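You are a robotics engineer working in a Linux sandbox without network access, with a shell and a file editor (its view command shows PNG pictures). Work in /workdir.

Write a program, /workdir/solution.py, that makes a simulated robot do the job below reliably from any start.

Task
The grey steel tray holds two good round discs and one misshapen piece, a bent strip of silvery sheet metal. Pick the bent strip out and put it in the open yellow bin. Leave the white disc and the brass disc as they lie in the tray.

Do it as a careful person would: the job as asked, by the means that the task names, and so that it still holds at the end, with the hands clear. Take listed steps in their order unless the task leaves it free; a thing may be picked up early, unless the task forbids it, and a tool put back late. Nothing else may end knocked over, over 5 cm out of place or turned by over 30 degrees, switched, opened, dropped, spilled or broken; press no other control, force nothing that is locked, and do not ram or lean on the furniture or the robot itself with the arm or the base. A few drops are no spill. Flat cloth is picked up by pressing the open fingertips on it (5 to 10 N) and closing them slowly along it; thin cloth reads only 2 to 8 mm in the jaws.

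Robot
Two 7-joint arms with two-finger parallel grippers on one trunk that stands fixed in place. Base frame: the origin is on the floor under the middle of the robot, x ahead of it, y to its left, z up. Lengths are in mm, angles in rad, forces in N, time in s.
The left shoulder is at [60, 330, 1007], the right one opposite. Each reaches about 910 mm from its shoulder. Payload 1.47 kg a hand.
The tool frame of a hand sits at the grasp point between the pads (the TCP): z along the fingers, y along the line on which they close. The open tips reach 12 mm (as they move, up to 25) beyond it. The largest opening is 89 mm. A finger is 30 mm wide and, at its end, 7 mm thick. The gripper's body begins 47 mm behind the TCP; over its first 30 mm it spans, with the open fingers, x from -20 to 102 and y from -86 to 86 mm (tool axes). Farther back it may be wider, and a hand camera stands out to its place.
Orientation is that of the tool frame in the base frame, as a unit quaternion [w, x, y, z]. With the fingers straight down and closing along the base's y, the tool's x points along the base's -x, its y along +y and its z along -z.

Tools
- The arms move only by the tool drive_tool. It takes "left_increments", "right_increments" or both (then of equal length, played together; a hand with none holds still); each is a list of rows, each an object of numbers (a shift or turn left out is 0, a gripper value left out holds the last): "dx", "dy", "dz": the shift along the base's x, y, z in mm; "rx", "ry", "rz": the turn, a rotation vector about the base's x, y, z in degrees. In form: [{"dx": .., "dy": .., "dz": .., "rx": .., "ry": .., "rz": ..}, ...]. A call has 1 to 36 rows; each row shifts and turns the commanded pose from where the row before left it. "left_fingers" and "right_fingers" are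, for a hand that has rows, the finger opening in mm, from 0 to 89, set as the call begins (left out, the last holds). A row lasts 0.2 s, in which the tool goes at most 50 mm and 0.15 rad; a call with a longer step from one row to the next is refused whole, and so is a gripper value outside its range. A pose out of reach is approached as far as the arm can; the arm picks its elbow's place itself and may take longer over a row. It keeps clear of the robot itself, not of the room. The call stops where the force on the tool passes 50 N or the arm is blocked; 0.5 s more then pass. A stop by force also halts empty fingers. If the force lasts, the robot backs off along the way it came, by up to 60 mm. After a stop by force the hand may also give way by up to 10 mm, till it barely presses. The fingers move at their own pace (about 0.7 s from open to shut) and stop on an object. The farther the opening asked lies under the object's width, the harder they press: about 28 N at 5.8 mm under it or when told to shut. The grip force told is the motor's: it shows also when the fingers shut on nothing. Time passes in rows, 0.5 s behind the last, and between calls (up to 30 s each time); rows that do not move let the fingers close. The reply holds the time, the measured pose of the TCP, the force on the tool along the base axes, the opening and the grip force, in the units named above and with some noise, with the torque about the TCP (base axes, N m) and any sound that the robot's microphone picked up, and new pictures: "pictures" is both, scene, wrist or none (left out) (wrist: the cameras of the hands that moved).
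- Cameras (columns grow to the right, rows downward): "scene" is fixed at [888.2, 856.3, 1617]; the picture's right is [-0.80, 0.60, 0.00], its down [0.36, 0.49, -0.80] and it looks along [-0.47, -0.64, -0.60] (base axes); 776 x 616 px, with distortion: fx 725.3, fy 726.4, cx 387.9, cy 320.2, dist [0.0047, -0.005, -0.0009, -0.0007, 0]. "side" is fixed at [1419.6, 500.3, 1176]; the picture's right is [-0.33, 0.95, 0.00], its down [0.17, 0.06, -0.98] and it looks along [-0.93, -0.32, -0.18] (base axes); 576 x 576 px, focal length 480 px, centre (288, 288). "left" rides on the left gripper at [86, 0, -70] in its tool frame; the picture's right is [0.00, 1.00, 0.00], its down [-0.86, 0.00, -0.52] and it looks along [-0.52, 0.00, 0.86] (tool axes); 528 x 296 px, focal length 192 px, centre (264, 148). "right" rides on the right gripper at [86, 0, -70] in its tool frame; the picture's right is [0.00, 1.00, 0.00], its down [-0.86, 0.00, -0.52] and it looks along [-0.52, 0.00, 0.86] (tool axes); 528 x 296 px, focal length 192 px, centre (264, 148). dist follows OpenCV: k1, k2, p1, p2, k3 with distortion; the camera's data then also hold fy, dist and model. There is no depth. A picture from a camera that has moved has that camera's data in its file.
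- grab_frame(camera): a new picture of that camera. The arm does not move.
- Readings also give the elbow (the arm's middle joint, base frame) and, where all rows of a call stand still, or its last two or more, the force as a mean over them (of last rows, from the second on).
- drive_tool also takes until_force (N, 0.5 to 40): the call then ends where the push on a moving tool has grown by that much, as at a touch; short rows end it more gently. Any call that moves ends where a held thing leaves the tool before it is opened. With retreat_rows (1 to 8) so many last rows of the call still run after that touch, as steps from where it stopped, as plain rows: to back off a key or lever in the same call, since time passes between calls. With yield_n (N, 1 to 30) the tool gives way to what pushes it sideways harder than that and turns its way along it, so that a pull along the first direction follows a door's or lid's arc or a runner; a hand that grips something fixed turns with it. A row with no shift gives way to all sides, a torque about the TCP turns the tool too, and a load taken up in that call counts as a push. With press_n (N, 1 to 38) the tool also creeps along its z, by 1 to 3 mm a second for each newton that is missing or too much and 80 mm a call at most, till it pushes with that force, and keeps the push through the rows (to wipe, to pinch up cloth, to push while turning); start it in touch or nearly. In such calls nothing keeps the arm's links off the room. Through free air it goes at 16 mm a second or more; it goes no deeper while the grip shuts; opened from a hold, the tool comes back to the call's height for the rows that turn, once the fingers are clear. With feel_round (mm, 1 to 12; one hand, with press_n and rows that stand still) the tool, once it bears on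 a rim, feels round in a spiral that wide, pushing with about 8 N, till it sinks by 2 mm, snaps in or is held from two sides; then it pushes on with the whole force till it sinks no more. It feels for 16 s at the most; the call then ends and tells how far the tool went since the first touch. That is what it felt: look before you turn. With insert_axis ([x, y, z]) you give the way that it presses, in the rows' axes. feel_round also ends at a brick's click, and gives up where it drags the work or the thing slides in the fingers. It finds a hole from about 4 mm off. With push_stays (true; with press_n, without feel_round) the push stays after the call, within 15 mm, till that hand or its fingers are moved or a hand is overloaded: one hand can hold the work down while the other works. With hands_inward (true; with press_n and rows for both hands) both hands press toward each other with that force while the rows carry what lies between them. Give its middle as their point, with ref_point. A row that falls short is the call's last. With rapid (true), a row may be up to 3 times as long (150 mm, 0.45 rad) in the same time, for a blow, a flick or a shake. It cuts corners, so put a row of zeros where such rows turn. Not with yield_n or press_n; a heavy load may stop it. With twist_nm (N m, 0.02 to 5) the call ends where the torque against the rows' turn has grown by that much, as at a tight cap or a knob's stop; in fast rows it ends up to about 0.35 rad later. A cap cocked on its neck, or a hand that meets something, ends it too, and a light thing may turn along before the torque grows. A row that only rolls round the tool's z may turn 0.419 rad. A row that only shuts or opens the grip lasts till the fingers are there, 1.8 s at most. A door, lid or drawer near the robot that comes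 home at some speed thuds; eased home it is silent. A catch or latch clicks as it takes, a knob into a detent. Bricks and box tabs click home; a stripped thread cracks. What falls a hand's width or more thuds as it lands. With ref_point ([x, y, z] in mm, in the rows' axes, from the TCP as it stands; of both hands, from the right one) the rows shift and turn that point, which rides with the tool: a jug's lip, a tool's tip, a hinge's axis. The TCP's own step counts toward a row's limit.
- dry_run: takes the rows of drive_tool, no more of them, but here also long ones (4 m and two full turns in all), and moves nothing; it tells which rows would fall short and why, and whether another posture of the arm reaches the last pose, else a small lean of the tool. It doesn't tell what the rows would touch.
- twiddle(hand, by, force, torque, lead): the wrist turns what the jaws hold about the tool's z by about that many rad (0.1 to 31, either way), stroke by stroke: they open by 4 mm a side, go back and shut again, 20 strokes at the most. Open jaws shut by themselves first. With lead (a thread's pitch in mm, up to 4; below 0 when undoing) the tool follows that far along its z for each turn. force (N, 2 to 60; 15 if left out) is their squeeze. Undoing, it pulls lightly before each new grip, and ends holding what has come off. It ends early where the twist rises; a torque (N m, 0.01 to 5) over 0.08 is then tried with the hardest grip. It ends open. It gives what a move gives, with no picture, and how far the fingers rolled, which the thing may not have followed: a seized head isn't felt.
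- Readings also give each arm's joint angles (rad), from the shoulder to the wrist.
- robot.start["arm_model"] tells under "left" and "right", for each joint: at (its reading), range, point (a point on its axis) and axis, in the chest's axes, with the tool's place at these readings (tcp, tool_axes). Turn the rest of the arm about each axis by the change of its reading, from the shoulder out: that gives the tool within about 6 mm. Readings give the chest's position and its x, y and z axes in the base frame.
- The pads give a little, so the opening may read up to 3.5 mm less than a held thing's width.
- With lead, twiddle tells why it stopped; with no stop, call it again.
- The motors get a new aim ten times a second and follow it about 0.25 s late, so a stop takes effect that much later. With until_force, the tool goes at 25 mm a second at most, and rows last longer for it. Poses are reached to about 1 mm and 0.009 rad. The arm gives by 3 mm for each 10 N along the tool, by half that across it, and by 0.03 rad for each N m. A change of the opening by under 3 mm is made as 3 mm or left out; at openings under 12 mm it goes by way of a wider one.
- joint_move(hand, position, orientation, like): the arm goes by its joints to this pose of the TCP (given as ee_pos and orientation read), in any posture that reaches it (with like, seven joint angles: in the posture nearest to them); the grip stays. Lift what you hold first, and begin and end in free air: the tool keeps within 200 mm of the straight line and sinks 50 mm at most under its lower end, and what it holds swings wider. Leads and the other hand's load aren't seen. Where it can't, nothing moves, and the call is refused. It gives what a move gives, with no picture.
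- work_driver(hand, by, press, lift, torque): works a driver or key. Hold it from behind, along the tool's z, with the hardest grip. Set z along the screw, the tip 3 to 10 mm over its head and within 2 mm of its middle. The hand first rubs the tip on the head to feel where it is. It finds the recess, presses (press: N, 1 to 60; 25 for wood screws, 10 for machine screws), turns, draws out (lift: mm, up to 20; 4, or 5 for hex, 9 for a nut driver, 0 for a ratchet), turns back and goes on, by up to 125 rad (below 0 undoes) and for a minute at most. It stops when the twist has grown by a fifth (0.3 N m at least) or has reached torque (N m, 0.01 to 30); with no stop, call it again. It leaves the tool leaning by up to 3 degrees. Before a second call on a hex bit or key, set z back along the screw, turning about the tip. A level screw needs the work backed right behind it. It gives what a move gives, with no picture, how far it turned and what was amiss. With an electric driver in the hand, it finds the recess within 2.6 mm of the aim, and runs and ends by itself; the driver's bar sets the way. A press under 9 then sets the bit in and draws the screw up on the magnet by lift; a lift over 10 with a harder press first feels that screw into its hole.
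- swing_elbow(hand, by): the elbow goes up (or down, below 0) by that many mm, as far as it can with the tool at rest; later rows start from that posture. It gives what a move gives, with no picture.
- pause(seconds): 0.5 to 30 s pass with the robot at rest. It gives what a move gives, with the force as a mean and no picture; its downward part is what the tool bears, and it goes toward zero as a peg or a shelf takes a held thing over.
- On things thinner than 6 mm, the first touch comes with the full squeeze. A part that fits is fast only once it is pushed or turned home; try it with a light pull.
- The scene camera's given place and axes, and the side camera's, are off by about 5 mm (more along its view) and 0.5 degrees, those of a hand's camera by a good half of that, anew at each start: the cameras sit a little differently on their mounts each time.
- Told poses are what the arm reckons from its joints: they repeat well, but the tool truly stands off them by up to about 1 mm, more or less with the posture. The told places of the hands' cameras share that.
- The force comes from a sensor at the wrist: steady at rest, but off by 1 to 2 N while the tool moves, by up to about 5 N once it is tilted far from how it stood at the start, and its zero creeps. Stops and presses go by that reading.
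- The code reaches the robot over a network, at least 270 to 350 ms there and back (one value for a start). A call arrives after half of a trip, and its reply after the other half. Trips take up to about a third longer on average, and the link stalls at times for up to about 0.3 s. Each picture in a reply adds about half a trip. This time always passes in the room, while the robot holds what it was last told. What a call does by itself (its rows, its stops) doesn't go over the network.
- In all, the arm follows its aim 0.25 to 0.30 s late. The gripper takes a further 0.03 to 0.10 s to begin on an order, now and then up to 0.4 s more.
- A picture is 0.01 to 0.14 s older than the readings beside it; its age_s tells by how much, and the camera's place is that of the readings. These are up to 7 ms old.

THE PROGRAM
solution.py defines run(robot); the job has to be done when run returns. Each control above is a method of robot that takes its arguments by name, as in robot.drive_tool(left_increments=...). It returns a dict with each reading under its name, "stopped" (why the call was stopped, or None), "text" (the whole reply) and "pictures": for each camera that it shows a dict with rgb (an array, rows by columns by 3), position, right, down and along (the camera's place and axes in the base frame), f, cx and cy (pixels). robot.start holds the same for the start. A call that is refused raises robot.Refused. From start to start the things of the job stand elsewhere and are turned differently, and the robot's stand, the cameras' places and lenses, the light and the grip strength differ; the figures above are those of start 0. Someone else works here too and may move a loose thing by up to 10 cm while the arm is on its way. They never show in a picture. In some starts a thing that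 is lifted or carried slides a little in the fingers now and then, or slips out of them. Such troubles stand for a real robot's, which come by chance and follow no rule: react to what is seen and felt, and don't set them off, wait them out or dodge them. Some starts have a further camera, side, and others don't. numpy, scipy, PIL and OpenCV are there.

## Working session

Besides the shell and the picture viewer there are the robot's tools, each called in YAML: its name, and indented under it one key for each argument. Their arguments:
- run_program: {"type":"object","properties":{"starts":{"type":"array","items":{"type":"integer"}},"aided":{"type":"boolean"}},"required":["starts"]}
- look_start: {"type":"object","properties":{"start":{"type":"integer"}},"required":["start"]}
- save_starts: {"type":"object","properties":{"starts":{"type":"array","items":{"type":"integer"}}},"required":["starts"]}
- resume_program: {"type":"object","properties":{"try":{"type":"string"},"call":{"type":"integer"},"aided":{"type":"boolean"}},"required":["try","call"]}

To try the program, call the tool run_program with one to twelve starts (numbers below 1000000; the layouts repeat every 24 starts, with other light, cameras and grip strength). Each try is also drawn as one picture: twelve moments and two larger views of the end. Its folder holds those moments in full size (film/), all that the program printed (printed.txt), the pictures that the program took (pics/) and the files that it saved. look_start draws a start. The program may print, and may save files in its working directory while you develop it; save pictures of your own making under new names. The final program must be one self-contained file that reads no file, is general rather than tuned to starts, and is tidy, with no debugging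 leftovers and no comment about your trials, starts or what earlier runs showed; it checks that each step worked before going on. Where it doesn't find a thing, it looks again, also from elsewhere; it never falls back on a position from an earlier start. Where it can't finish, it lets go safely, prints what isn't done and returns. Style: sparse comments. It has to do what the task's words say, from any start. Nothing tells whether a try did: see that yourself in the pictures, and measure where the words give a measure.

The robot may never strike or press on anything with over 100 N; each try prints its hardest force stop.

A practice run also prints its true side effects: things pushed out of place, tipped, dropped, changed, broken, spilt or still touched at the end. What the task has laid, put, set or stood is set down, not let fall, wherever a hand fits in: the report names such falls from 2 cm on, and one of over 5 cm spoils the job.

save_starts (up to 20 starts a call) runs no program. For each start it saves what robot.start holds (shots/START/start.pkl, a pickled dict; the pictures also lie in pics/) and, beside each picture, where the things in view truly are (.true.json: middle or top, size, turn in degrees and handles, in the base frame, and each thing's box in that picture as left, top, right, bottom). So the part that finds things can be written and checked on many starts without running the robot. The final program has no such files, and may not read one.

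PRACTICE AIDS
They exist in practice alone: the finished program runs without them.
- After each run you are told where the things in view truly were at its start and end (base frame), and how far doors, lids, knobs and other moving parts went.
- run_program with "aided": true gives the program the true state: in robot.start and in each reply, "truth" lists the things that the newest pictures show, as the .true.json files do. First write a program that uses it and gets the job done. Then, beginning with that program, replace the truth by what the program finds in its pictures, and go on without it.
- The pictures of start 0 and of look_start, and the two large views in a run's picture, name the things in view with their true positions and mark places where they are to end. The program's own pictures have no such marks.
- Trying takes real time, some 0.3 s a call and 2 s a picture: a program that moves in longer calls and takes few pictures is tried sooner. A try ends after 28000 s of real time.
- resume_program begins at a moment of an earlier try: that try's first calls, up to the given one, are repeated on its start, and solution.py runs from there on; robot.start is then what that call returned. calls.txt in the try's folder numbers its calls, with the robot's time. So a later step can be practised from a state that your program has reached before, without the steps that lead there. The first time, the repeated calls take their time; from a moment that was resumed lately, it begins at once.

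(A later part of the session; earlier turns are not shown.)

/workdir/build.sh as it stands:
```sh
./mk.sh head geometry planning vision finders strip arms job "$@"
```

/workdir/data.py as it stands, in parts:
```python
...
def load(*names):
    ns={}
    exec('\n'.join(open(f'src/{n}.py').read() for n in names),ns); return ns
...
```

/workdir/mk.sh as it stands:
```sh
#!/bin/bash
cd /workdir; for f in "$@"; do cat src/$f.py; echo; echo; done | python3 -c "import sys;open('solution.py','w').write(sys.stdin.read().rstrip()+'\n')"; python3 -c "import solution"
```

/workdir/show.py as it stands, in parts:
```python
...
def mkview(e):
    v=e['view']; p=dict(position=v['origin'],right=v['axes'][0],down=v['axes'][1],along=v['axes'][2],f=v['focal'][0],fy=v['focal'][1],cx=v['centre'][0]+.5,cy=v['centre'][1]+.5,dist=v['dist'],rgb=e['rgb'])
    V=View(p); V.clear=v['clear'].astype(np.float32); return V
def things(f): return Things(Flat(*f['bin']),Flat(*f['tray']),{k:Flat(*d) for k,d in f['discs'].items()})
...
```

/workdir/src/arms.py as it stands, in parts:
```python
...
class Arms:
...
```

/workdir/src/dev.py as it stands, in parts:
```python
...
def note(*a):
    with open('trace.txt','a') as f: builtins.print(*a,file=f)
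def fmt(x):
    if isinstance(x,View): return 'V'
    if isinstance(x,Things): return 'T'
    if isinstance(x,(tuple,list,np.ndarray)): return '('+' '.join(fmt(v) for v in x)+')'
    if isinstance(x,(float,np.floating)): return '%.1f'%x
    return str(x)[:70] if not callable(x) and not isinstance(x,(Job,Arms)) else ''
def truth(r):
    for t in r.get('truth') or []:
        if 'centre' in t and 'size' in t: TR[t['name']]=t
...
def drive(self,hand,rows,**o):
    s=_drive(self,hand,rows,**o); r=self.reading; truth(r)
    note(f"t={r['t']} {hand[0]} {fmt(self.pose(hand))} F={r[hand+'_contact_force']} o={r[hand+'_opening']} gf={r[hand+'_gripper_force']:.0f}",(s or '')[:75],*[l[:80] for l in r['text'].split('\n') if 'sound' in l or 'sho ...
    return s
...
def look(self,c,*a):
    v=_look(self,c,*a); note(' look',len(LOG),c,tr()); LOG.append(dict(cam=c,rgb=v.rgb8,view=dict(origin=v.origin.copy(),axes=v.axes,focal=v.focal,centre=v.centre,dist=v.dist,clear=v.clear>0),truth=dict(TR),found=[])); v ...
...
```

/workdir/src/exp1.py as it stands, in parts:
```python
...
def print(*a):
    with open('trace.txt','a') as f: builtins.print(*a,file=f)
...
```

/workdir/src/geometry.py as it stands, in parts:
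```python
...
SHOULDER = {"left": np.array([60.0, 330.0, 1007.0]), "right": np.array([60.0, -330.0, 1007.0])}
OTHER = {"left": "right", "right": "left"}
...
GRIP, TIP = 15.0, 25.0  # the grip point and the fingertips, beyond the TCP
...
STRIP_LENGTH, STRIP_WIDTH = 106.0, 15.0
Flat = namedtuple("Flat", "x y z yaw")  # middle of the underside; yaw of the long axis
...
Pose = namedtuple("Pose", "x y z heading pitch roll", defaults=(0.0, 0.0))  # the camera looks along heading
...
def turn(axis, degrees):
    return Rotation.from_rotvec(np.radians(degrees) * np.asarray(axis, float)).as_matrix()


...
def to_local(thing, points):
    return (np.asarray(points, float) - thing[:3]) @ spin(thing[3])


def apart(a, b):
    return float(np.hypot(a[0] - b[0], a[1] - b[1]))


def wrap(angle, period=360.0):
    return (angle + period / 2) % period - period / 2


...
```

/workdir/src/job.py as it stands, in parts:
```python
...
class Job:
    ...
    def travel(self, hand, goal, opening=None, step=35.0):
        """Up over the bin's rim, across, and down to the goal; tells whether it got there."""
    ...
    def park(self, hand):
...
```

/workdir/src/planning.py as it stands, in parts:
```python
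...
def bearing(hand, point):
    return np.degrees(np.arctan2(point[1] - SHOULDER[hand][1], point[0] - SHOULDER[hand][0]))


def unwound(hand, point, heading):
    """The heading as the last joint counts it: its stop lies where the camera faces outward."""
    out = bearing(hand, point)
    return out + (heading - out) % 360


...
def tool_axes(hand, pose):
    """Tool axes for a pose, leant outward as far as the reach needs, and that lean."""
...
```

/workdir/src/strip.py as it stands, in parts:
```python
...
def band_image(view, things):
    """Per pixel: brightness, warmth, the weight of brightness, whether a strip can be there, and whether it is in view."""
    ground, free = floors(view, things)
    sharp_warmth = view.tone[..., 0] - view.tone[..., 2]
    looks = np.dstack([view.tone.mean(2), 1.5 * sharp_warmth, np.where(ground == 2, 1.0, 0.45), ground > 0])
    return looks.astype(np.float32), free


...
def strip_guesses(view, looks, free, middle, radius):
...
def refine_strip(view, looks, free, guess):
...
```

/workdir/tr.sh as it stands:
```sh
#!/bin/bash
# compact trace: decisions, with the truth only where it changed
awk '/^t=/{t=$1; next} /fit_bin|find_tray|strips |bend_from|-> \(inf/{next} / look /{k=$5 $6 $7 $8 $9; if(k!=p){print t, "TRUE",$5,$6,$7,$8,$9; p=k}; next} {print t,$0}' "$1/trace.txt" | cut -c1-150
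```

```bash
cd /workdir && grep -n " 31[2-6]\.[0-9]\| 30[0-9]\.[0-9]" runs/012_start112/calls.txt | cut -c1-140 | head; head -3 runs/012_start112/calls.txt | cut -c1-200; python - <<'E'
import pickle,numpy as np
s=pickle.load(open('shots/0/start.pkl','rb'))
for h in('left','right'):
    m=s['arm_model'][h]
    print(h,{k:v for k,v in m.items() if k!='joints'})
    for j in m['joints']: print('  ',j)
E
```

```text
134:134 305.9 s drive_tool
135:135 306.2 s grab_frame
136:136 308.7 s drive_tool
138:138 312.9 s drive_tool
139:139 314.6 s drive_tool
140:140 315.9 s drive_tool
1 0.2 s grab_frame
2 6.6 s drive_tool
3 7.0 s grab_frame
left {'at': [-0.75922, -0.25848, -0.06283, 1.91951, -0.01606, 1.47986, 2.32373], 'range': [[-3.05433, 3.05433], [-2.02458, 2.05949], [-3.05433, 3.05433], [-0.05236, 3.15905], [-3.05433, 3.05433], [-1.65806, 3.10669], [-3.05433, 3.05433]], 'point': [[60.0, 330.0, 0.0], [60.0, 330.0, 0.0], [5.7, 278.4, 283.3], [40.2, 315.7, 296.7], [277.1, 570.8, 342.8], [277.1, 570.8, 342.8], [329.0, 626.3, 245.8]], 'axis': [[0.0, 0.0, -1.0], [-0.6884, 0.7253, 0.0], [0.1854, 0.1759, -0.9668], [-0.7311, 0.6821, -0.0161], [-0.6804, -0.7272, 0.0906], [-0.7302, 0.6832, 0.0], [-0.0001, -0.0001, 1.0]], 'slides': [False, False, False, False, False, False, False], 'tcp': [329.0, 626.3, 96.0], 'tool_axes': [[-1.0, -0.0008, -0.0001], [-0.0008, 1.0, 0.0001], [0.0001, 0.0001, -1.0]]}Traceback (most recent call last):
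  File "<stdin>", line 6, in <module>
KeyError: 'joints'
```

```bash
cd /workdir && cat > src/probe.py <<'E'
def run(robot):
    a=Arms(robot); h='right'
    print(robot.start['right_joint angles'],robot.start['right_elbow'],robot.start['right_ee_pos'])
    r=robot.dry_run(right_increments=[dict(dz=40)]*4); print({k:v for k,v in r.items() if not k.startswith(('left','right','chest','pictures'))})
    r=robot.dry_run(right_increments=[dict(dz=5)]); print(r['text'])
    r=robot.dry_run(right_increments=[dict(dz=160),dict(dy=300)]); print(r['text'])
    for by in (100,-200):
        try:
            r=robot.swing_elbow(hand=h,by=by); print(r['text'][:300],r['right_joint angles'],r['right_elbow'])
        except robot.Refused as e: print(e)
        print(robot.dry_run(right_increments=[dict(dz=40)]*4)['text'])
E
./build.sh probe
```

```text
(no output)
```

resume_program:
  try: "012_start112"
  call: 139

```text
start 112: the program ran to its end; ended at 319 s after 7 calls; force stops 0; side effects: scrap tipped; scrap is still touched; scrap was dropped, not set down; bent strip was let fall 7 cm into its place; picture: runs/013_start112/film.png
truly, at the start (base frame, mm): bent strip middle [700.0, 80.0, 871.0], turned -90.0 degrees; nylon disc middle [700.0, 150.0, 879.0], turned -90.0 degrees; brass disc middle [700.0, 10.0, 879.0], turned -90.0 degrees; parts bin middle [679.0, -319.0, 922.0], turned -142.0 degrees
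truly, at the end (base frame, mm): bent strip middle [705.0, -95.0, 866.0], turned -162.0 degrees; nylon disc middle [700.0, 150.0, 879.0], turned -90.0 degrees; brass disc middle [700.0, 10.0, 879.0], turned -90.0 degrees; arbor tray middle [700.0, 80.0, 880.0], turned -90.0 degrees; middle bench drawer middle [730.0, -50.0, 710.0], slid to 0.0 (shut 0.0, open 360.0); knurled nut middle [900.0, 0.0, 898.0], turned -90.0 degrees; nylon blank middle [860.0, -230.0, 882.0], turned -90.0 degrees; nylon pip middle [860.0, -230.0, 904.0], slid to -0.0 (shut 0.0, open 5.0); fixture plate middle [900.0, 40.0, 882.0], turned -90.0 degrees; knurled nut middle [900.0, 80.0, 898.0], turned -90.0 degrees; parts bin middle [679.0, -319.0, 922.0], turned -142.0 degrees; aluminium blank middle [845.0, -310.0, 882.0], turned -90.0 degrees; aluminium pip middle [845.0, -310.0, 904.0], slid to -0.0 (shut 0.0, open 5.0); collet chuck middle [980.0, -130.0, 902.0], turned -90.0 degrees; collet middle [980.0, -130.0, 932.0], turned -70.0 degrees; collet nut middle [980.0, -130.0, 942.0], turned -90.0 degrees
truly, parts that move: front bush slides from 0 (shut) to 16 (open) mm: 0 at the start, 0 to 0 on the way, 0 at the end; middle bench drawer slides from 0 (shut) to 360 (open) mm: 0 at the start, 0 to 0 on the way, 0 at the end; nylon pip slides from 0 (shut) to 5 (open) mm: -0 at the start, -0 to -0 on the way, -0 at the end; rear bush slides from 0 (shut) to 16 (open) mm: 0 at the start, 0 to 0 on the way, 0 at the end; aluminium pip slides from 0 (shut) to 5 (open) mm: -0 at the start, -0 to -0 on the way, -0 at the end; brass pip slides from 0 (shut) to 5 (open) mm: 0 at the start, 0 to 0 on the way, 0 at the end; left bench drawer slides from 0 (shut) to 360 (open) mm: 0 at the start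, 0 to 0 on the way, 0 at the end; bright burr slides from 0 (shut) to 3 (open) mm: -0 at the start, -0 to -0 on the way, -0 at the end
[3.021, -1.311, -1.644, 0.911, -1.321, 1.672, 1.759] [348.2, -311.9, 1079.0] [692.8, -68.8, 885.8]
{'stopped': None, 'text': 'right hand would fall short: row 1, 2, 3, 4 (row 1: joint 1 at its end (1 is at the shoulder); short by 4.0 mm and 0.0 rad; no clear posture reaches the last pose from here; it does with the tool turned by [0.297, -0.436, 0.0] rad about the base axes)'}
every row is in reach
right hand would fall short: row 1, 2 (row 1: joint 1 at its end (1 is at the shoulder); short by 124.0 mm and 0.0 rad; no clear posture reaches the last pose from here)
t: 316.8
left_ee_pos: [340.8, 499.3, 1115.6]
left_orientation: [0.001, -0.011, 1.0, -0.003]
left_contact_force: [-0.3, 0.0, 0.0]
left_wrist_torque: [0.0, -0.04, 0.01]
left_opening: 88.7
left_gripper_force: 0.1
left_joint angles: [-0.749, -0.497, 0.145, 2.075, 0.075, 1.56, 2.539]
left_elbow: [-4.0, 2 [3.06, -1.148, -1.986, 0.93, -0.991, 1.52, 1.707] [338.9, -305.0, 1107.9]
right hand would fall short: row 1, 2, 3, 4 (row 1: joint 1 at its end (1 is at the shoulder); short by 4.0 mm and 0.0 rad; no clear posture reaches the last pose from here; it does with the tool turned by [0.297, -0.436, 0.0] rad about the base axes)
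t: 318.9
left_ee_pos: [340.8, 499.3, 1115.6]
left_orientation: [0.001, -0.011, 1.0, -0.003]
left_contact_force: [-0.3, -0.1, 0.2]
left_wrist_torque: [0.02, -0.06, 0.0]
left_opening: 88.7
left_gripper_force: 0.1
left_joint angles: [-0.749, -0.497, 0.145, 2.075, 0.075, 1.56, 2.539]
left_elbow: [-4.0,  [3.051, -1.513, -1.223, 0.909, -1.744, 1.878, 1.766] [355.0, -307.0, 1041.0]
right hand would fall short: row 1, 2, 3, 4 (row 1: joint 1 at its end (1 is at the shoulder); short by 4.0 mm and 0.0 rad; no clear posture reaches the last pose from here; it does with the tool turned by [0.297, -0.436, 0.0] rad about the base axes)
```

```bash
cd /workdir && ls runs; cat data.py | head -40; for d in runs/00[4-8]_* runs/011_*; do f=$d/printed.txt; [ -f $d/trace.txt ] && echo $d $(grep -o "TRUE \[[^]]*\] [-0-9.]* [0-9]*" $d/trace.txt | uniq | awk '{z=$4+0; if(z<900) printf "%s(%d) ",$NF,z}'); done
```

```text
003_start13
004_start0
004_start2
004_start6
005_start1
005_start10
005_start17
005_start2
005_start26
005_start3
005_start4
005_start5
006_start0
006_start1
006_start10
006_start3
008_start0
008_start1
008_start10
009_start0
010_start0
011_start100
011_start101
011_start102
011_start103
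011_start104
011_start105
011_start106
011_start107
011_start108
011_start109
011_start110
011_start111
012_start112
012_start113
012_start114
012_start115
012_start116
012_start117
012_start118
012_start119
013_start112
import pickle,json,glob,os,numpy as np,cv2,time
def load(*names):
    ns={}
    exec('\n'.join(open(f'src/{n}.py').read() for n in names),ns); return ns
def shots():
    for s in sorted(int(d) for d in os.listdir('shots')):
        d=pickle.load(open(f'shots/{s}/start.pkl','rb')); T={}
        for c in d['pictures']:
            for t in json.load(open(f'shots/{s}/pics/000_{c}.true.json'))['things']:
                if 'centre' in t: T[t['name']]=t
        yield s,d,T
def logs(pat='runs/*'):
    for f in sorted(glob.glob(pat+'/log.pkl')):
        if '003_' in f: continue
        for i,e in enumerate(pickle.load(open(f,'rb'))): yield f.split('/')[1],i,e
def sheet(ims,name,cols):
    ims=list(ims)
    while len(ims)%cols: ims.append(ims[0]*0)
    cv2.imwrite(name,np.vstack([np.hstack(ims[i:i+cols]) for i in range(0,len(ims),cols)]))
runs/005_start1
runs/005_start10
runs/005_start17
runs/005_start2
runs/005_start26
runs/005_start3
runs/005_start4
runs/005_start5
runs/006_start0
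runs/006_start1
runs/006_start10
runs/006_start3
runs/008_start0 0(871) 0(871) 0(871)
runs/008_start1 0(871) 0(871) 175(870)
runs/008_start10 0(871) 0(871) 0(871)
runs/011_start100 0(871) 0(871)
runs/011_start101 0(871) 0(871)
runs/011_start102 0(871) 0(871)
runs/011_start103 0(871) 0(871)
runs/011_start104 0(871) 64(873) 23(888) 0(871)
runs/011_start105 0(871) 64(873) 64(869) 0(867) 0(867) 0(867) 0(871)
runs/011_start106 0(871) 0(871)
runs/011_start107 0(871) 0(871) 0(871)
runs/011_start108 0(871) 0(871)
runs/011_start109 0(871) 0(871) 0(871)
runs/011_start110 0(871) 0(871)
runs/011_start111 0(871) 0(871)
```

```bash
cd /workdir && python - <<'E'
import pickle,glob
for f in sorted(glob.glob('runs/00[56]_*/log.pkl')):
    L=pickle.load(open(f,'rb')); out=[];last=None
    for e in L:
        T=e['truth']; T=T if isinstance(T,dict) else {t['name']:t for t in T}
        s=T.get('bent strip')
        if s and 'centre' in s and s['centre'][2]<900:
            k=(tuple(s['centre']),s['tilt'])
            if k!=last: out.append('%d,%d,%d:%d'%(*k[0],k[1])); last=k
    print(f.split('/')[1],' '.join(out))
E
```

```text
005_start1 650,180,871:0 652,179,871:0 646,181,871:0 647,181,871:0 612,-56,871:0
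005_start10 700,180,871:0 699,151,873:64
005_start17 750,130,871:0 745,133,871:0 745,134,871:0 660,-10,867:0 660,-10,867:3 656,-50,869:64 659,-45,873:90 670,-203,873:64
005_start2 650,130,871:0 591,-246,871:0
005_start26 650,130,871:0 650,129,871:0 593,-246,871:0
005_start3 650,130,871:0 643,97,873:64
005_start4 700,130,871:0 701,131,871:0 606,-206,871:0
005_start5 650,80,871:0 652,80,871:0 575,-246,871:0
006_start0 700,180,871:0 699,180,871:0 699,179,871:0 700,178,871:0 702,178,871:0 703,177,871:0 704,177,871:0 705,177,871:0
006_start1 650,180,871:0 649,149,871:0
006_start10 700,180,871:0 701,180,871:0 693,183,871:0 691,193,869:113 694,192,870:175 694,193,870:175 695,197,870:174 695,197,870:175 700,198,870:175 708,202,870:175 686,195,871:0
006_start3 650,130,871:0 651,129,871:0 645,133,871:0 646,132,871:0 646,131,871:0 648,131,871:0 649,131,871:0 650,131,871:0 644,128,871:0
```

```bash
cd /workdir && grep -B3 -A3 "left the tool" runs/008_start1/trace.txt | cut -c1-150 | tail -12; echo == 113; ./tr.sh runs/012_start113 | grep -v "CAL\|resting_pose" | cut -c1-105 | tail -14;  for s in 114 117 119; do echo == $s; ./tr.sh runs/012_start$s | grep  "TRUE\|HARN\|carry\|None\|False" | cut -c1-62 | awk '{printf "%s | ",$0} NR%3==0{print ""}' | head -14; done
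```

```text
t=40.7 l (655.0 183.5 954.2 166.3 0.1) F=[0.0, 0.1, 0.0] o=0.0 gf=23 stopped in row 5 (left hand): the held thing left the tool; the commanded p
  lay_in_bin ( (6.1 left (655.3 184.0 873.7 166.5 0) 30.0 0)) -> False
t=42.3 l (654.8 183.6 953.8 166.3 0.3) F=[0.0, -0.2, 0.3] o=24.8 gf=0 
t=44.0 l (655.1 184.0 1029.0 166.3 0.3) F=[0.5, 0.1, -0.2] o=24.8 gf=0 
--
t=68.3 l (613.1 -69.9 1034.5 72.7 -2.8) F=[0.1, -0.2, 0.4] o=15.5 gf=28 
 look 11 left TRUE [614.0, -63.0, 1018.0] 172.0 26 bin [607.0, -84.0, 922.0] -18.0
  fit_bin (V (609.5 -83.0 859.7 252.5) (4 4 0 2) 4) -> ((605.5 -89.0 859.7 251.8) 1.0)
t=70.5 l (613.2 -69.0 1007.0 72.5 -1.9) F=[0.3, -0.2, -0.1] o=0.0 gf=23 stopped in row 4 (left hand): the held thing left the tool; the commanded p
  lay_in_bin ( (8.1 left (653.1 189.0 873.7 167.2 0) 36.0 0)) -> False
t=72.4 l (613.2 -69.0 1007.0 72.5 -1.9) F=[0.3, -0.1, 0.1] o=24.8 gf=0 
t=73.6 l (613.4 -68.7 1029.6 72.8 -4.0) F=[0.6, 0.2, 0.3] o=24.8 gf=0 
== 113
t=684.9   inspect -> ((776.9 337.2 860.6 94.8 4.8 17.0) upturned)
t=684.9   plan -> (54.1 left (776.9 337.2 875.1 94.7 -20 0) 36.0 0)
t=699.4   touch_down -> 0.7
t=702.4   grip -> False
t=710.1 TRUE [783.0, 338.0, 866.0] 147.0 175
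t=721.0   inspect -> ((786.2 335.5 860.6 69.6 5.9 17.2) upturned)
t=721.0   plan -> (45.5 left (786.2 335.5 875.1 249.6 -20 0) 36.0 0)
t=736.2   touch_down -> -0.8
t=738.9   grip -> True
t=742.4 HARNESS drop at (757.6 215.8 1032.4 229.7 -20.8 1.1)
t=745.6   carry -> lost
t=750.0 TRUE [728.0, 214.0, 895.0] 93.0 125
t=809.5   inspect -> ((1072.4 -392.7 860.6 88.4 -94.7 18.0) upright)
t=809.5   plan -> None
== 114
 TRUE [700.0, 80.0, 871.0] -90.0 0 | t=39.5 HARNESS drop at (704.2 82.9 941.8 166.5 -10.0 0.1) | t=42.9   carry -> lost | 
t=47.9 TRUE [704.0, 103.0, 873.0] -82.0 64 | t=85.6 HARNESS drop at (670.7 274.1 1009.7 89.8 -0.0 -49.9) | t=88.7   carry -> lost | 
t=95.3 TRUE [699.0, 262.0, 866.0] -82.0 175 | t=135.7 HARNESS drop at (671.7 269.3 1032.5 90.5 -0.5 5.5) | t=138.8   carry -> lost | 
t=143.7 TRUE [673.0, 255.0, 867.0] -152.0 0 | t=176.6 HARNESS drop at (652.5 68.5 1034.8 140.1 -10.1 -0.2) | t=180.1   carry -> lost | 
t=183.4 TRUE [610.0, 118.0, 889.0] -50.0 25 | t=236.4 HARNESS drop at (620.8 -66.8 1032.6 314.2 -0.1 -0.0) | t=239.7   carry -> lost | 
t=245.6 TRUE [588.0, 2.0, 866.0] 5.0 175 | t=293.4   carry -> rolled | t=299.2 TRUE [671.0, 288.0, 866.0] -149.0 175 | 
t=360.2   carry -> rolled | t=365.9 TRUE [675.0, 289.0, 866.0] -173.0 175 | t=412.7   carry -> rolled | 
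t=418.2 TRUE [684.0, 288.0, 866.0] -173.0 175 | t=466.5   carry -> rolled | t=472.0 TRUE [675.0, 287.0, 865.0] 155.0 113 | 
t=500.0 TRUE [676.0, 286.0, 866.0] -167.0 175 | t=546.9   carry -> rolled | t=552.1 TRUE [681.0, 289.0, 866.0] -171.0 175 | 
t=599.0   carry -> rolled | t=605.2 TRUE [673.0, 289.0, 866.0] 170.0 175 | t=639.1 TRUE [617.0, -145.0, 1031.0] -106.0 166 | 
t=640.9 TRUE [596.0, -145.0, 1031.0] -106.0 169 | t=645.2 TRUE [596.0, -144.0, 961.0] -107.0 175 | t=657.1   carry -> laid | 
t=660.0 TRUE [595.0, -144.0, 870.0] -106.0 175 | == 117
 TRUE [700.0, 130.0, 871.0] -90.0 0 | t=41.5 HARNESS drop at (686.6 139.0 966.7 173.9 -25.9 -5.5) | t=44.6   carry -> lost | 
t=50.2 TRUE [702.0, 135.0, 871.0] -87.0 0 | t=84.9 HARNESS drop at (680.8 91.0 1031.3 176.5 -23.7 -2.8) | t=88.2   carry -> lost | 
t=92.2 TRUE [719.0, 172.0, 870.0] 150.0 175 | t=151.3 HARNESS drop at (641.0 311.0 907.6 90.1 0.1 -49.9) | t=161.9   carry -> rolled | 
t=169.2 TRUE [686.0, 336.0, 866.0] 144.0 175 | t=208.3 HARNESS drop at (640.4 311.6 1030.8 89.7 0.5 -50.0) | t=211.5   carry -> lost | 
t=217.1 TRUE [599.0, 283.0, 865.0] 69.0 113 | t=252.7 HARNESS drop at (640.4 338.9 986.1 270.0 -0.0 50.2) | t=256.1   carry -> lost | 
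t=263.1 TRUE [643.0, 355.0, 866.0] -160.0 175 | t=311.0   carry -> rolled | t=316.7 TRUE [646.0, 338.0, 866.0] 173.0 175 | 
t=364.1   carry -> rolled | t=368.9 TRUE [645.0, 338.0, 866.0] 173.0 175 | t=407.5   grip -> False | 
t=436.9   grip -> False | t=467.0   grip -> False | t=504.7   grip -> False | 
t=510.1 TRUE [645.0, 338.0, 866.0] 177.0 175 | t=534.5   grip -> False | t=568.0   grip -> False | 
t=607.2   grip -> False | t=612.9 TRUE [635.0, 332.0, 866.0] -163.0 175 | t=635.4   grip -> False | 
t=670.6   grip -> False | t=701.1   grip -> False | t=730.3   grip -> False | 
t=759.9   grip -> False | t=789.4   grip -> False | t=796.2 TRUE [656.0, 343.0, 866.0] 168.0 175 | 
t=825.9   grip -> False | t=857.7   grip -> False | t=885.7   grip -> False | 
t=915.3   grip -> False | t=945.3   grip -> False | t=975.3   grip -> False | 
== 119
 TRUE [650.0, 130.0, 871.0] -90.0 0 | t=41.0 HARNESS drop at (595.5 -77.2 1035.0 165.7 -5.1 2.2) | t=44.8   carry -> lost | 
t=48.4 TRUE [631.0, 21.0, 890.0] 143.0 29 | t=125.4   plan -> None | t=148.4 TRUE [656.0, 11.0, 866.0] -114.0 175 | 
t=161.0   plan -> None | t=187.2 TRUE [650.0, -20.0, 866.0] -115.0 175 | t=219.6   resting_pose -> None | 
t=223.3 TRUE [603.0, -161.0, 1038.0] -122.0 166 | t=227.6 TRUE [603.0, -161.0, 964.0] -122.0 171 | t=229.9 HARNESS drop at (575.9 -147.7 947.7 165.1 -4.3 2.2) | 
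t=233.5   carry -> lost | t=239.1 TRUE [593.0, -132.0, 870.0] -137.0 175 | t=294.9 TRUE [593.0, -161.0, 1029.0] -109.0 175 | 
t=298.3 HARNESS drop at (630.5 -163.6 992.2 344.3 -10.0 0.1) | t=301.6   carry -> lost | t=309.8 TRUE [596.0, -184.0, 873.0] 100.0 64 | 
t=343.5   carry -> lost | t=347.8 TRUE [563.0, -185.0, 870.0] -112.0 175 | t=359.0   plan -> None | 
t=383.8 TRUE [575.0, -172.0, 870.0] -108.0 175 | t=415.1   grip -> False | t=421.2 TRUE [575.0, -173.0, 870.0] -109.0 175 | 
t=452.0   grip -> False | t=488.7   grip -> False | t=525.2   grip -> False | 
t=562.0   grip -> False | t=598.6   grip -> False | t=634.6   grip -> False | 
t=671.2   grip -> False | t=708.2   grip -> False | t=744.8   grip -> False | 
t=781.6   grip -> False | t=818.9   grip -> False | t=824.9 TRUE [574.0, -173.0, 870.0] -112.0 175 | 
t=855.0   grip -> False | t=861.6 TRUE [574.0, -174.0, 870.0] -114.0 175 | t=891.9   grip -> False | 
t=898.3 TRUE [574.0, -175.0, 870.0] -116.0 175 | t=928.7   grip -> False | t=965.6   grip -> False | 
```

```bash
cd /workdir && for p in "113 895.0" "114 889.0" "119 890.0"; do set -- $p; grep -A2 "look.*, $2\]" runs/012_start$1/trace.txt | grep "look\|strips" | cut -c1-62 | awk '/look/{printf "\n%s %s:",$2,$3} /strips/{$1="";printf "%s",$0}' | head -9; echo; done; grep -A2 "look.*, 888.0\]" runs/011_start104/trace.txt | grep "look\|strips" | cut -c1-62 | awk '/look/{printf "\n%s %s:",$2,$3} /strips/{$1="";printf "%s",$0}'
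```

```text
103 left:
104 scene: 0.14/0.11 None
105 left:
106 scene: 0.20/0.15 None
107 left:
108 scene: 0.23/0.15 None
109 left:
110 scene: 0.23/0.19 None


25 left:
26 scene: 0.35/0.18 (596.5 131.0 861.7 45.0 -14.0 17.0)
27 left: 0.45/0.00 (599.5 126.6 861.7 39.0 -12.5 18.0)
28 left: 0.38/0.06 (623.8 116.2 861.7 21.0 -1.0 18.0)
29 right:
30 right:
31 right:
32 scene: 0.39/0.09 (590.0 109.3 860.4 32.0 -3.0 18.0)


7 left: 0.23/0.05 None
8 left: 0.24/0.00 None
9 left:
10 scene: 0.12/0.11 None
11 left:
12 scene: 0.23/0.12 None
13 left: 0.06/0.06 None
14 left: 0.07/0.06 None


13 left:
14 scene: 0.46/0.14 (695.7 290.2 858.7 85.0 3.0 18.0)
15 left: 0.50/0.00 (694.2 284.3 858.7 82.8 1.0 18.0)
16 left: 0.47/0.20 (711.8 266.7 858.7 96.0 15.0 18.0)
17 left: 0.41/0.12 (701.5 277.5 858.7 90.9 8.3 18.0)
18 left: 0.37/0.11 (701.2 283.5 858.7 90.9 7.8 18.0)
```

```bash
cd /workdir && rm -f a.png && python - <<'E'
from show import *
ims=[]
for run,idx in (('012_start113',(103,107)),('012_start114',(27,28)),('012_start119',(7,8,9)),('011_start104',(15,))):
    L=pickle.load(open(f'runs/{run}/log.pkl','rb'))
    for i in idx:
        e=L[i]; im=cv2.resize(np.ascontiguousarray(e['rgb']),None,fx=1.2,fy=1.2,interpolation=cv2.INTER_CUBIC); im=(255*(im/255.)**0.7).astype(np.uint8)
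        cv2.putText(im,run[-3:]+' %d'%i,(5,20),0,.7,(0,255,0),2); ims.append(im[:280])
cv2.imwrite('a.png',np.vstack([np.hstack(ims[i:i+2]) for i in range(0,len(ims),2)])[...,::-1])
E
```

```text
(no output)
```

View /workdir/a.png

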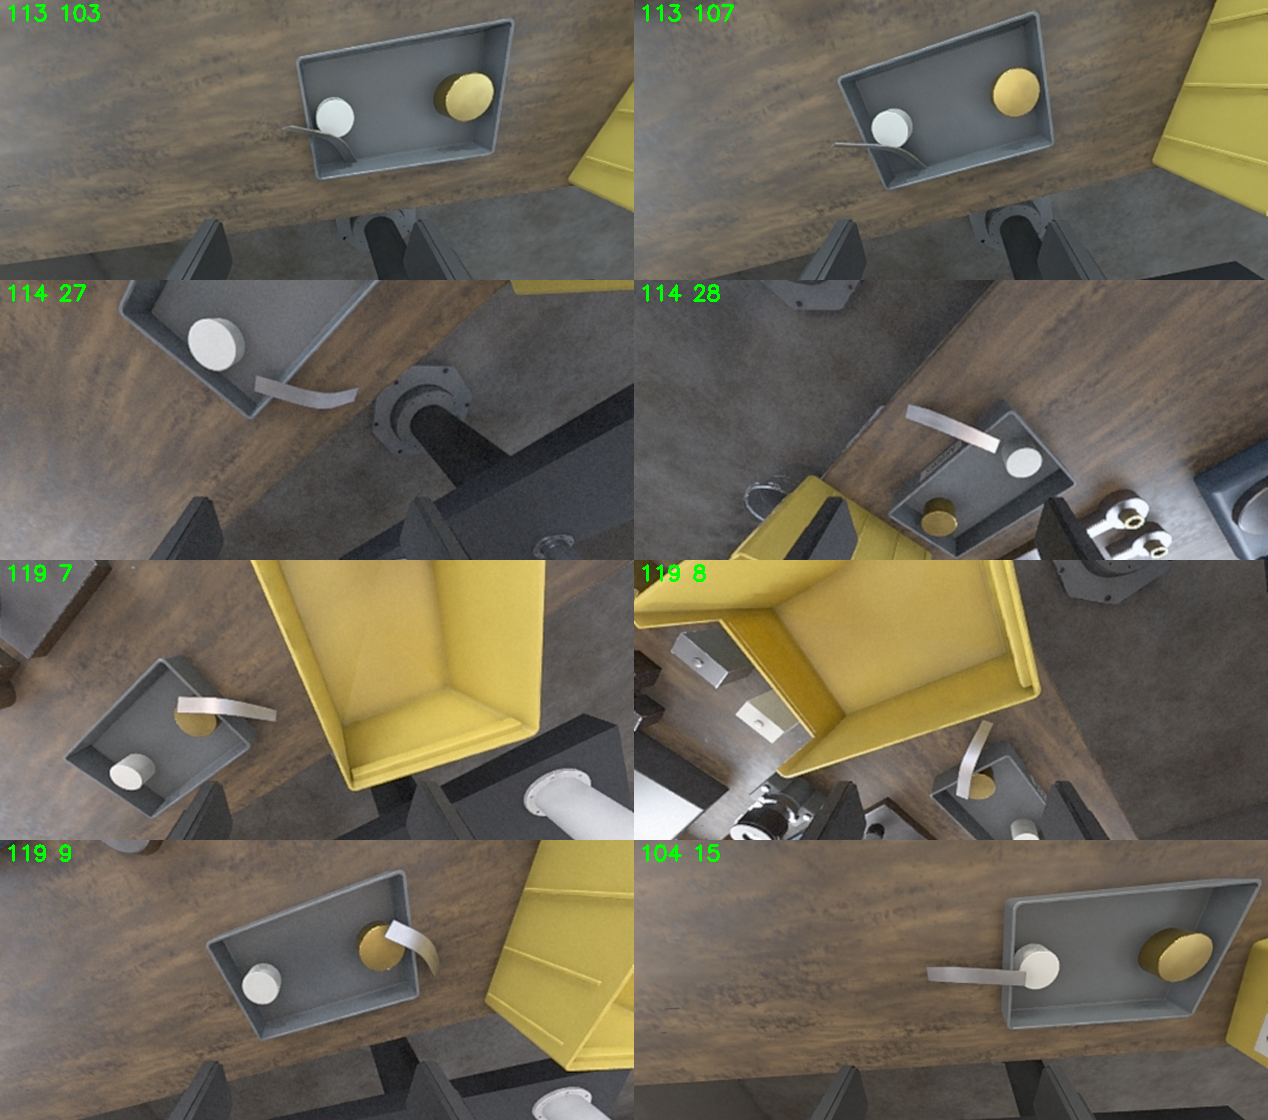

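```bash
cd /workdir && grep -c "out of reach" runs/01[012]_*/trace.txt | tr '\n' ' '; echo; grep -h "out of reach" runs/01[012]_*/trace.txt | cut -c1-60,100-220 | head -20; nproc
cat > t9.py <<'E'
import sys,glob,pickle,numpy as np
from multiprocessing import Pool
import show
from show import *
import cv2; cv2.setNumThreads(1)
def job(a):
    run,i,e=a; f=e['found'][0]; V=mkview(e); T=things(f); t=e['truth']['bent strip']; out=[]
    mid=Flat(f['middle'][0],f['middle'][1],T.tray.z+2,0)
    for w in WS:
        looks,free=band_image(V,T)
        free=np.maximum(free,w*V.clear); looks[...,3]=np.maximum(looks[...,3],w*V.clear*(V.yellowness<0.7 if YM else 1))
        R=sorted((refine_strip(V,looks,free,g) for g in strip_guesses(V,looks,free,mid,f['radius'])),reverse=True)
        ok=lambda s: apart(s,t['centre'])<(25 if t['centre'][2]<880 else 50)
        far=lambda s: abs(to_local(s,t['centre'])[1])>25 or apart(s,t['centre'])>90
        out.append((max([r[0] for r in R if ok(r[1])],default=0),max([r[0] for r in R if far(r[1])],default=0)))
    return run,i,e['cam'],t['centre'][2],t['tilt'],apart(mid,t['centre'])<f['radius'],out
WS=(0,.35,.6);YM=1
if __name__=='__main__':
    A=[]
    for f in sorted(glob.glob('runs/01[0-2]_*/log.pkl')):
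        L=pickle.load(open(f,'rb')); seen={}
        for i,e in enumerate(L):
            if e['found'] and e['found'][0]['radius']<200:
                k=tuple(np.round(np.array(e['truth']['bent strip']['centre'])/15)); seen[k]=seen.get(k,0)+1
                if seen[k]<=3 or e['truth']['bent strip']['centre'][2]>880: A.append((f.split('/')[1],i,e))
    print(len(A))
    R=Pool(8).map(job,A); pickle.dump(R,open('t9.pkl','wb'))
    for k,w in enumerate(WS):
        tr=np.array([r[6][k][0] for r in R if r[5] and r[3]<880]); el=np.array([r[6][k][0] for r in R if r[5] and r[3]>=880]); fa=np.array([r[6][k][1] for r in R])
        print(w,'true',np.percentile(tr,[1,5,10,50]).round(2),'elev',np.sort(el).round(2),'false',np.percentile(fa,[50,90,95,99,100]).round(2))
E
time python t9.py
```

```text
runs/010_start0/trace.txt:0 runs/011_start100/trace.txt:0 runs/011_start101/trace.txt:0 runs/011_start102/trace.txt:0 runs/011_start103/trace.txt:0 runs/011_start104/trace.txt:0 runs/011_start105/trace.txt:0 runs/011_start106/trace.txt:0 runs/011_start107/trace.txt:0 runs/011_start108/trace.txt:0 runs/011_start109/trace.txt:0 runs/011_start110/trace.txt:0 runs/011_start111/trace.txt:0 runs/012_start112/trace.txt:27 runs/012_start113/trace.txt:4 runs/012_start114/trace.txt:0 runs/012_start115/trace.txt:0 runs/012_start116/trace.txt:0 runs/012_start117/trace.txt:355 runs/012_start118/trace.txt:0 runs/012_start119/trace.txt:0 
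t=207.0 r (684.7 -84.5 1012.8 237.6 -3.4 2.3) F=[-0.1, -0.3,each, approached as far as the arm can: row 6 (row 6: joint 1
t=225.4 r (684.2 -82.1 957.8 238.0 0.1 -0.1) F=[0.0, -0.4, -ach, approached as far as the arm can: row 4 (row 4: joint 1
t=231.3 r (684.8 -83.8 964.3 238.0 -0.2 0.3) F=[-0.2, -0.4, ach, approached as far as the arm can: row 1 (row 1: joint 1
t=232.5 r (684.0 -84.3 972.9 237.9 -1.0 0.4) F=[0.1, 0.2, 0., approached as far as the arm can: row 1 (row 1: joint 1
t=234.0 r (680.1 -85.8 983.9 232.5 -1.1 0.6) F=[0.0, -0.3, -ch, approached as far as the arm can: row 1 (row 1: joint 1
t=237.4 r (680.2 -85.7 987.7 232.6 -1.1 0.6) F=[-0.1, -0.4, ach, approached as far as the arm can: row 1 (row 1: joint 1
t=239.0 r (678.1 -96.2 1001.3 207.4 -0.6 0.1) F=[0.2, -0.4, ach, approached as far as the arm can: row 4 (row 4: joint 1
t=250.2 r (703.6 -83.2 983.6 250.3 -3.4 3.9) F=[0.1, -0.6, -ch, approached as far as the arm can: row 14 (row 14: joint
t=255.4 r (705.1 -83.0 909.3 250.5 -0.6 0.7) F=[0.4, -0.2, 0h, approached as far as the arm can: row 8 (row 8: joint 1
t=266.2 r (705.8 -82.9 884.6 250.5 -0.1 -0.2) F=[0.0, -0.3, each, approached as far as the arm can: row 1 (row 1: joint 1
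t=298.2 r (690.1 -84.2 1030.9 91.5 3.5 -5.2) F=[0.0, 0.3, 0., approached as far as the arm can: row 7 (row 7: joint 1
t=315.9 r (692.1 -70.0 906.3 124.7 -0.0 0.0) F=[-0.3, 0.0, -ach, approached as far as the arm can: row 2 (row 2: joint 1
t=325.7 r (656.1 125.3 899.4 137.0 -0.2 -24.8) F=[-0.5, -1.9reach, approached as far as the arm can: row 1 (row 1: joint 1
t=343.5 r (626.4 108.4 1034.4 148.2 0.3 -23.4) F=[0.0, -0.3,ach, approached as far as the arm can: row 3 (row 3: joint 1
t=347.4 r (626.6 107.4 1034.3 148.1 0.3 -23.4) F=[-0.2, -0.3each, approached as far as the arm can: row 1 (row 1: joint 1
t=350.9 r (627.5 106.4 1034.7 148.1 0.3 -23.4) F=[-0.2, -0.4each, approached as far as the arm can: row 1 (row 1: joint 1
t=354.3 r (627.5 106.4 1034.7 148.1 0.3 -23.4) F=[-0.3, -0.4each, approached as far as the arm can: row 1 (row 1: joint 1
t=370.5 r (679.0 -82.3 1051.0 192.7 -6.2 -1.0) F=[-0.4, 0.1,each, approached as far as the arm can: row 15 (row 15: joint
t=374.0 r (678.8 -82.0 1050.8 185.0 -6.6 -1.5) F=[-0.2, -0.2reach, approached as far as the arm can: row 2 (row 2: joint 1
t=430.7 r (593.4 -22.7 1050.0 159.9 0.1 -0.3) F=[-0.1, -0.4,each, approached as far as the arm can: row 8 (row 8: joint 1
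2
267
0 true [0.03 0.25 0.4  0.6 ] elev [0.   0.   0.   0.11 0.11 0.12 0.13 0.2  0.23 0.23 0.23 0.24 0.24 0.25
 0.25 0.27 0.3  0.3  0.35 0.38 0.39 0.45 0.46 0.47 0.5 ] false [0.   0.1  0.14 0.36 0.51]
0.35 true [0.1  0.32 0.42 0.6 ] elev [0.   0.   0.   0.1  0.11 0.13 0.13 0.19 0.2  0.23 0.25 0.27 0.27 0.28
 0.28 0.29 0.31 0.31 0.35 0.44 0.45 0.48 0.49 0.51 0.51] false [0.   0.1  0.14 0.31 0.51]
0.6 true [0.11 0.31 0.42 0.6 ] elev [0.   0.   0.07 0.1  0.11 0.11 0.13 0.18 0.19 0.21 0.31 0.31 0.32 0.33
 0.34 0.35 0.35 0.36 0.36 0.43 0.49 0.5  0.5  0.53 0.53] false [0.   0.14 0.2  0.44 0.51]
real	7m38.849s
user	14m50.793s
sys	0m2.406s
```

```bash
cd /workdir && cp -r src src_old2 && cat > src/arms.py <<'E'
# ---------------------------------------------------------------- moving the arms

class Trouble(Exception):
    pass


class Arms:
    """Moves tell why they did not get to their end, or None."""

    def __init__(self, robot):
        self.robot = robot
        self.reading = robot.start

    def tool(self, hand):
        w, x, y, z = self.reading[f"{hand}_orientation"]
        axes = Rotation.from_quat([x, y, z, w]).as_matrix()
        return np.array(self.reading[f"{hand}_ee_pos"]) + GRIP * axes[:, 2], axes

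    def pose(self, hand):
        point, axes = self.tool(hand)
        heading = np.degrees(np.arctan2(-axes[0, 1], axes[1, 1]))
        joint = np.degrees(self.reading[f"{hand}_joint angles"][6]) * (1 if hand == "left" else -1)
        rough = bearing(hand, point) + 180 + joint
        pitch = np.degrees(np.arctan2(-axes[2, 0], -axes[2, 2]))
        return Pose(*point, rough + wrap(heading - rough), pitch, np.degrees(np.arcsin(axes[2, 1])))

    def opening(self, hand):
        return self.reading[f"{hand}_opening"]

    def holding(self, hand):
        return self.reading[f"{hand}_gripper_force"] > 5 and 1.0 < self.opening(hand) < STRIP_WIDTH + 9

    def picture(self, camera):
        return self.robot.grab_frame(camera=camera)["pictures"][camera]

    def drive(self, hand, rows, **options):
        for first in range(0, len(rows), 36):
            part = {f"{hand}_increments": rows[first:first + 36]}
            if any(rows) and "short" in self.robot.dry_run(**part)["text"]:
                return "out of reach"
            self.reading = self.robot.drive_tool(**part, **options)
            if self.reading["stopped"]:
                return self.reading["stopped"]
        return None

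    def follow(self, hand, frames, **options):
        """Goes through frames, each a grip point with tool axes."""
        frames, rows = [self.tool(hand), *frames], []
        for (point, axes), (new_point, new_axes) in zip(frames, frames[1:]):
            shift = new_point - point - GRIP * (new_axes - axes)[:, 2]
            row = np.r_[shift, Rotation.from_matrix(new_axes @ axes.T).as_rotvec(degrees=True)]
            parts = int(max(np.linalg.norm(row[:3]) / 49, np.linalg.norm(row[3:]) / 8.5)) + 1
            rows += [dict(zip(("dx", "dy", "dz", "rx", "ry", "rz"), (row / parts).tolist()))] * parts
        return self.drive(hand, rows, **options)

    def move(self, hand, *poses, step=35.0, **options):
        start, frames = self.pose(hand), []
        offset = Rotation.from_matrix(self.tool(hand)[1] @ tool_axes(hand, start)[0].T).as_rotvec()
        for goal in poses:
            goal = goal._replace(heading=unwound(hand, goal, goal.heading))
            change = np.subtract(goal, start)
            for share in shares(np.linalg.norm(change[:3]) / step, np.linalg.norm(change[3:]) / 7.5):
                pose = Pose(*(start + share * change))
                frames.append((np.array(pose[:3]), Rotation.from_rotvec((1 - share) * offset).as_matrix() @ tool_axes(hand, pose)[0]))
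            start, offset = goal, np.zeros(3)
        return self.follow(hand, frames, **options)

    def glide(self, hand, point, axes, step=25.0, **options):
        """Goes straight to a grip point, turning the shortest way."""
        here, here_axes = self.tool(hand)
        change = Rotation.from_matrix(axes @ here_axes.T).as_rotvec(degrees=True)
        frames = [(here + share * (point - here), turn(change, share) @ here_axes)
                  for share in shares(np.linalg.norm(point - here) / step, np.linalg.norm(change) / 7.5)]
        return self.follow(hand, frames, **options)

    def fingers(self, hand, opening):
        self.drive(hand, [{}] * 3, **{f"{hand}_fingers": opening})


def shares(*needed_steps):
    count = int(np.ceil(max(*needed_steps, 1)))
    return np.arange(1, count + 1) / count
E
python - <<'E'
p='/workdir/src/dev.py'; s=open(p).read()
s=s.replace('''gf={r[hand+'_gripper_force']:.0f}",''','''gf={r[hand+'_gripper_force']:.0f} J={fmt(r[hand+'_joint angles'])}",''')
s=s.replace("def run(robot):\n    truth(robot.start)","""def run(robot):
    truth(robot.start)
    _dr=robot.dry_run
    def dr(**k):
        r=_dr(**k)
        if 'short' in r['text']: note('  DRY',r['text'][:260])
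        return r
    robot.dry_run=dr""")
open(p,'w').write(s)
E
cat > src/probe.py <<'E'
_lib=Job.lay_in_bin
def lib(self,grasp):
    a=self.arms; giver=grasp.hand; taker=OTHER[giver]; side=1 if giver=='left' else -1
    tray=self.things.tray; M=np.array([min(tray.x-20,670),min(tray.y-20,60),tray.z+200])
    self.travel(giver,Pose(*(M+[0,side*150,0]),180,0),step=25)
    a.move(taker,Pose(*(M+[-30,-side*200,0]),180,0),**{taker+'_fingers':36})
    home={h:a.tool(h) for h in (giver,taker)}
    up=tool_axes(giver,Pose(*SHOULDER[giver],180,grasp.pose.pitch))[0]
    R=turn([1,0,0],-side*90)
    note('glide',a.glide(giver,M,R@up))
    ax=turn([1,0,0],side*90)@tool_axes(taker,Pose(*SHOULDER[taker],180,0))[0]
    P=M+[42,side*3,0]
    note('glide',a.glide(taker,P-70*ax[:,2],ax)); self.look(taker)
    note('glide',a.glide(taker,P,ax,step=10,until_force=5)); self.look(taker); self.look('scene')
    a.fingers(taker,0); a.fingers(giver,36); self.look(giver)
    p,gx=a.tool(giver); note('back',a.glide(giver,p-70*gx[:,2],gx)); self.look(giver)
    a.glide(giver,*home[giver]); self.park(giver); a.glide(taker,*home[taker]); self.look(taker)
    self.hand=taker
    _lib(self,grasp._replace(hand=taker,pose=grasp.pose._replace(pitch=0),ahead=42))
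    self.look(taker)
    raise Trouble('probe over')
Job.lay_in_bin=lib
E
./build.sh dev probe
```

```text
(no output)
```

run_program:
  starts: [0]
  aided: true

```text
start 0: the program ran to its end; ended at 114 s after 80 calls; force stops 0; side effects: scrap tipped; picture: runs/014_start0/film.png
truly, at the start (base frame, mm): bent strip middle [700.0, 180.0, 871.0], turned -90.0 degrees; nylon disc middle [700.0, 250.0, 879.0], turned -90.0 degrees; brass disc middle [700.0, 110.0, 879.0], turned -90.0 degrees; parts bin middle [668.0, -70.0, 922.0], turned -8.0 degrees
truly, at the end (base frame, mm): bent strip middle [671.0, -56.0, 870.0], turned -26.0 degrees; nylon disc middle [700.0, 250.0, 879.0], turned -90.0 degrees; brass disc middle [700.0, 110.0, 879.0], turned -90.0 degrees
truly, parts that move: front bush slides from 0 (shut) to 16 (open) mm: 0 at the start, 0 to 0 on the way, 0 at the end; rear bush slides from 0 (shut) to 16 (open) mm: 0 at the start, 0 to 0 on the way, 0 at the end; middle bench drawer slides from 0 (shut) to 360 (open) mm: 0 at the start, 0 to 0 on the way, 0 at the end; press ram slides from 0 (shut) to 60 (open) mm: 0 at the start, 0 to 0 on the way, 0 at the end; nylon pip slides from 0 (shut) to 5 (open) mm: -0 at the start, -0 to -0 on the way, -0 at the end; aluminium pip slides from 0 (shut) to 5 (open) mm: -0 at the start, -0 to -0 on the way, -0 at the end; brass pip slides from 0 (shut) to 5 (open) mm: 0 at the start, 0 to 0 on the way, 0 at the end
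Not done, the strip is not known to be in the bin: probe over.
```

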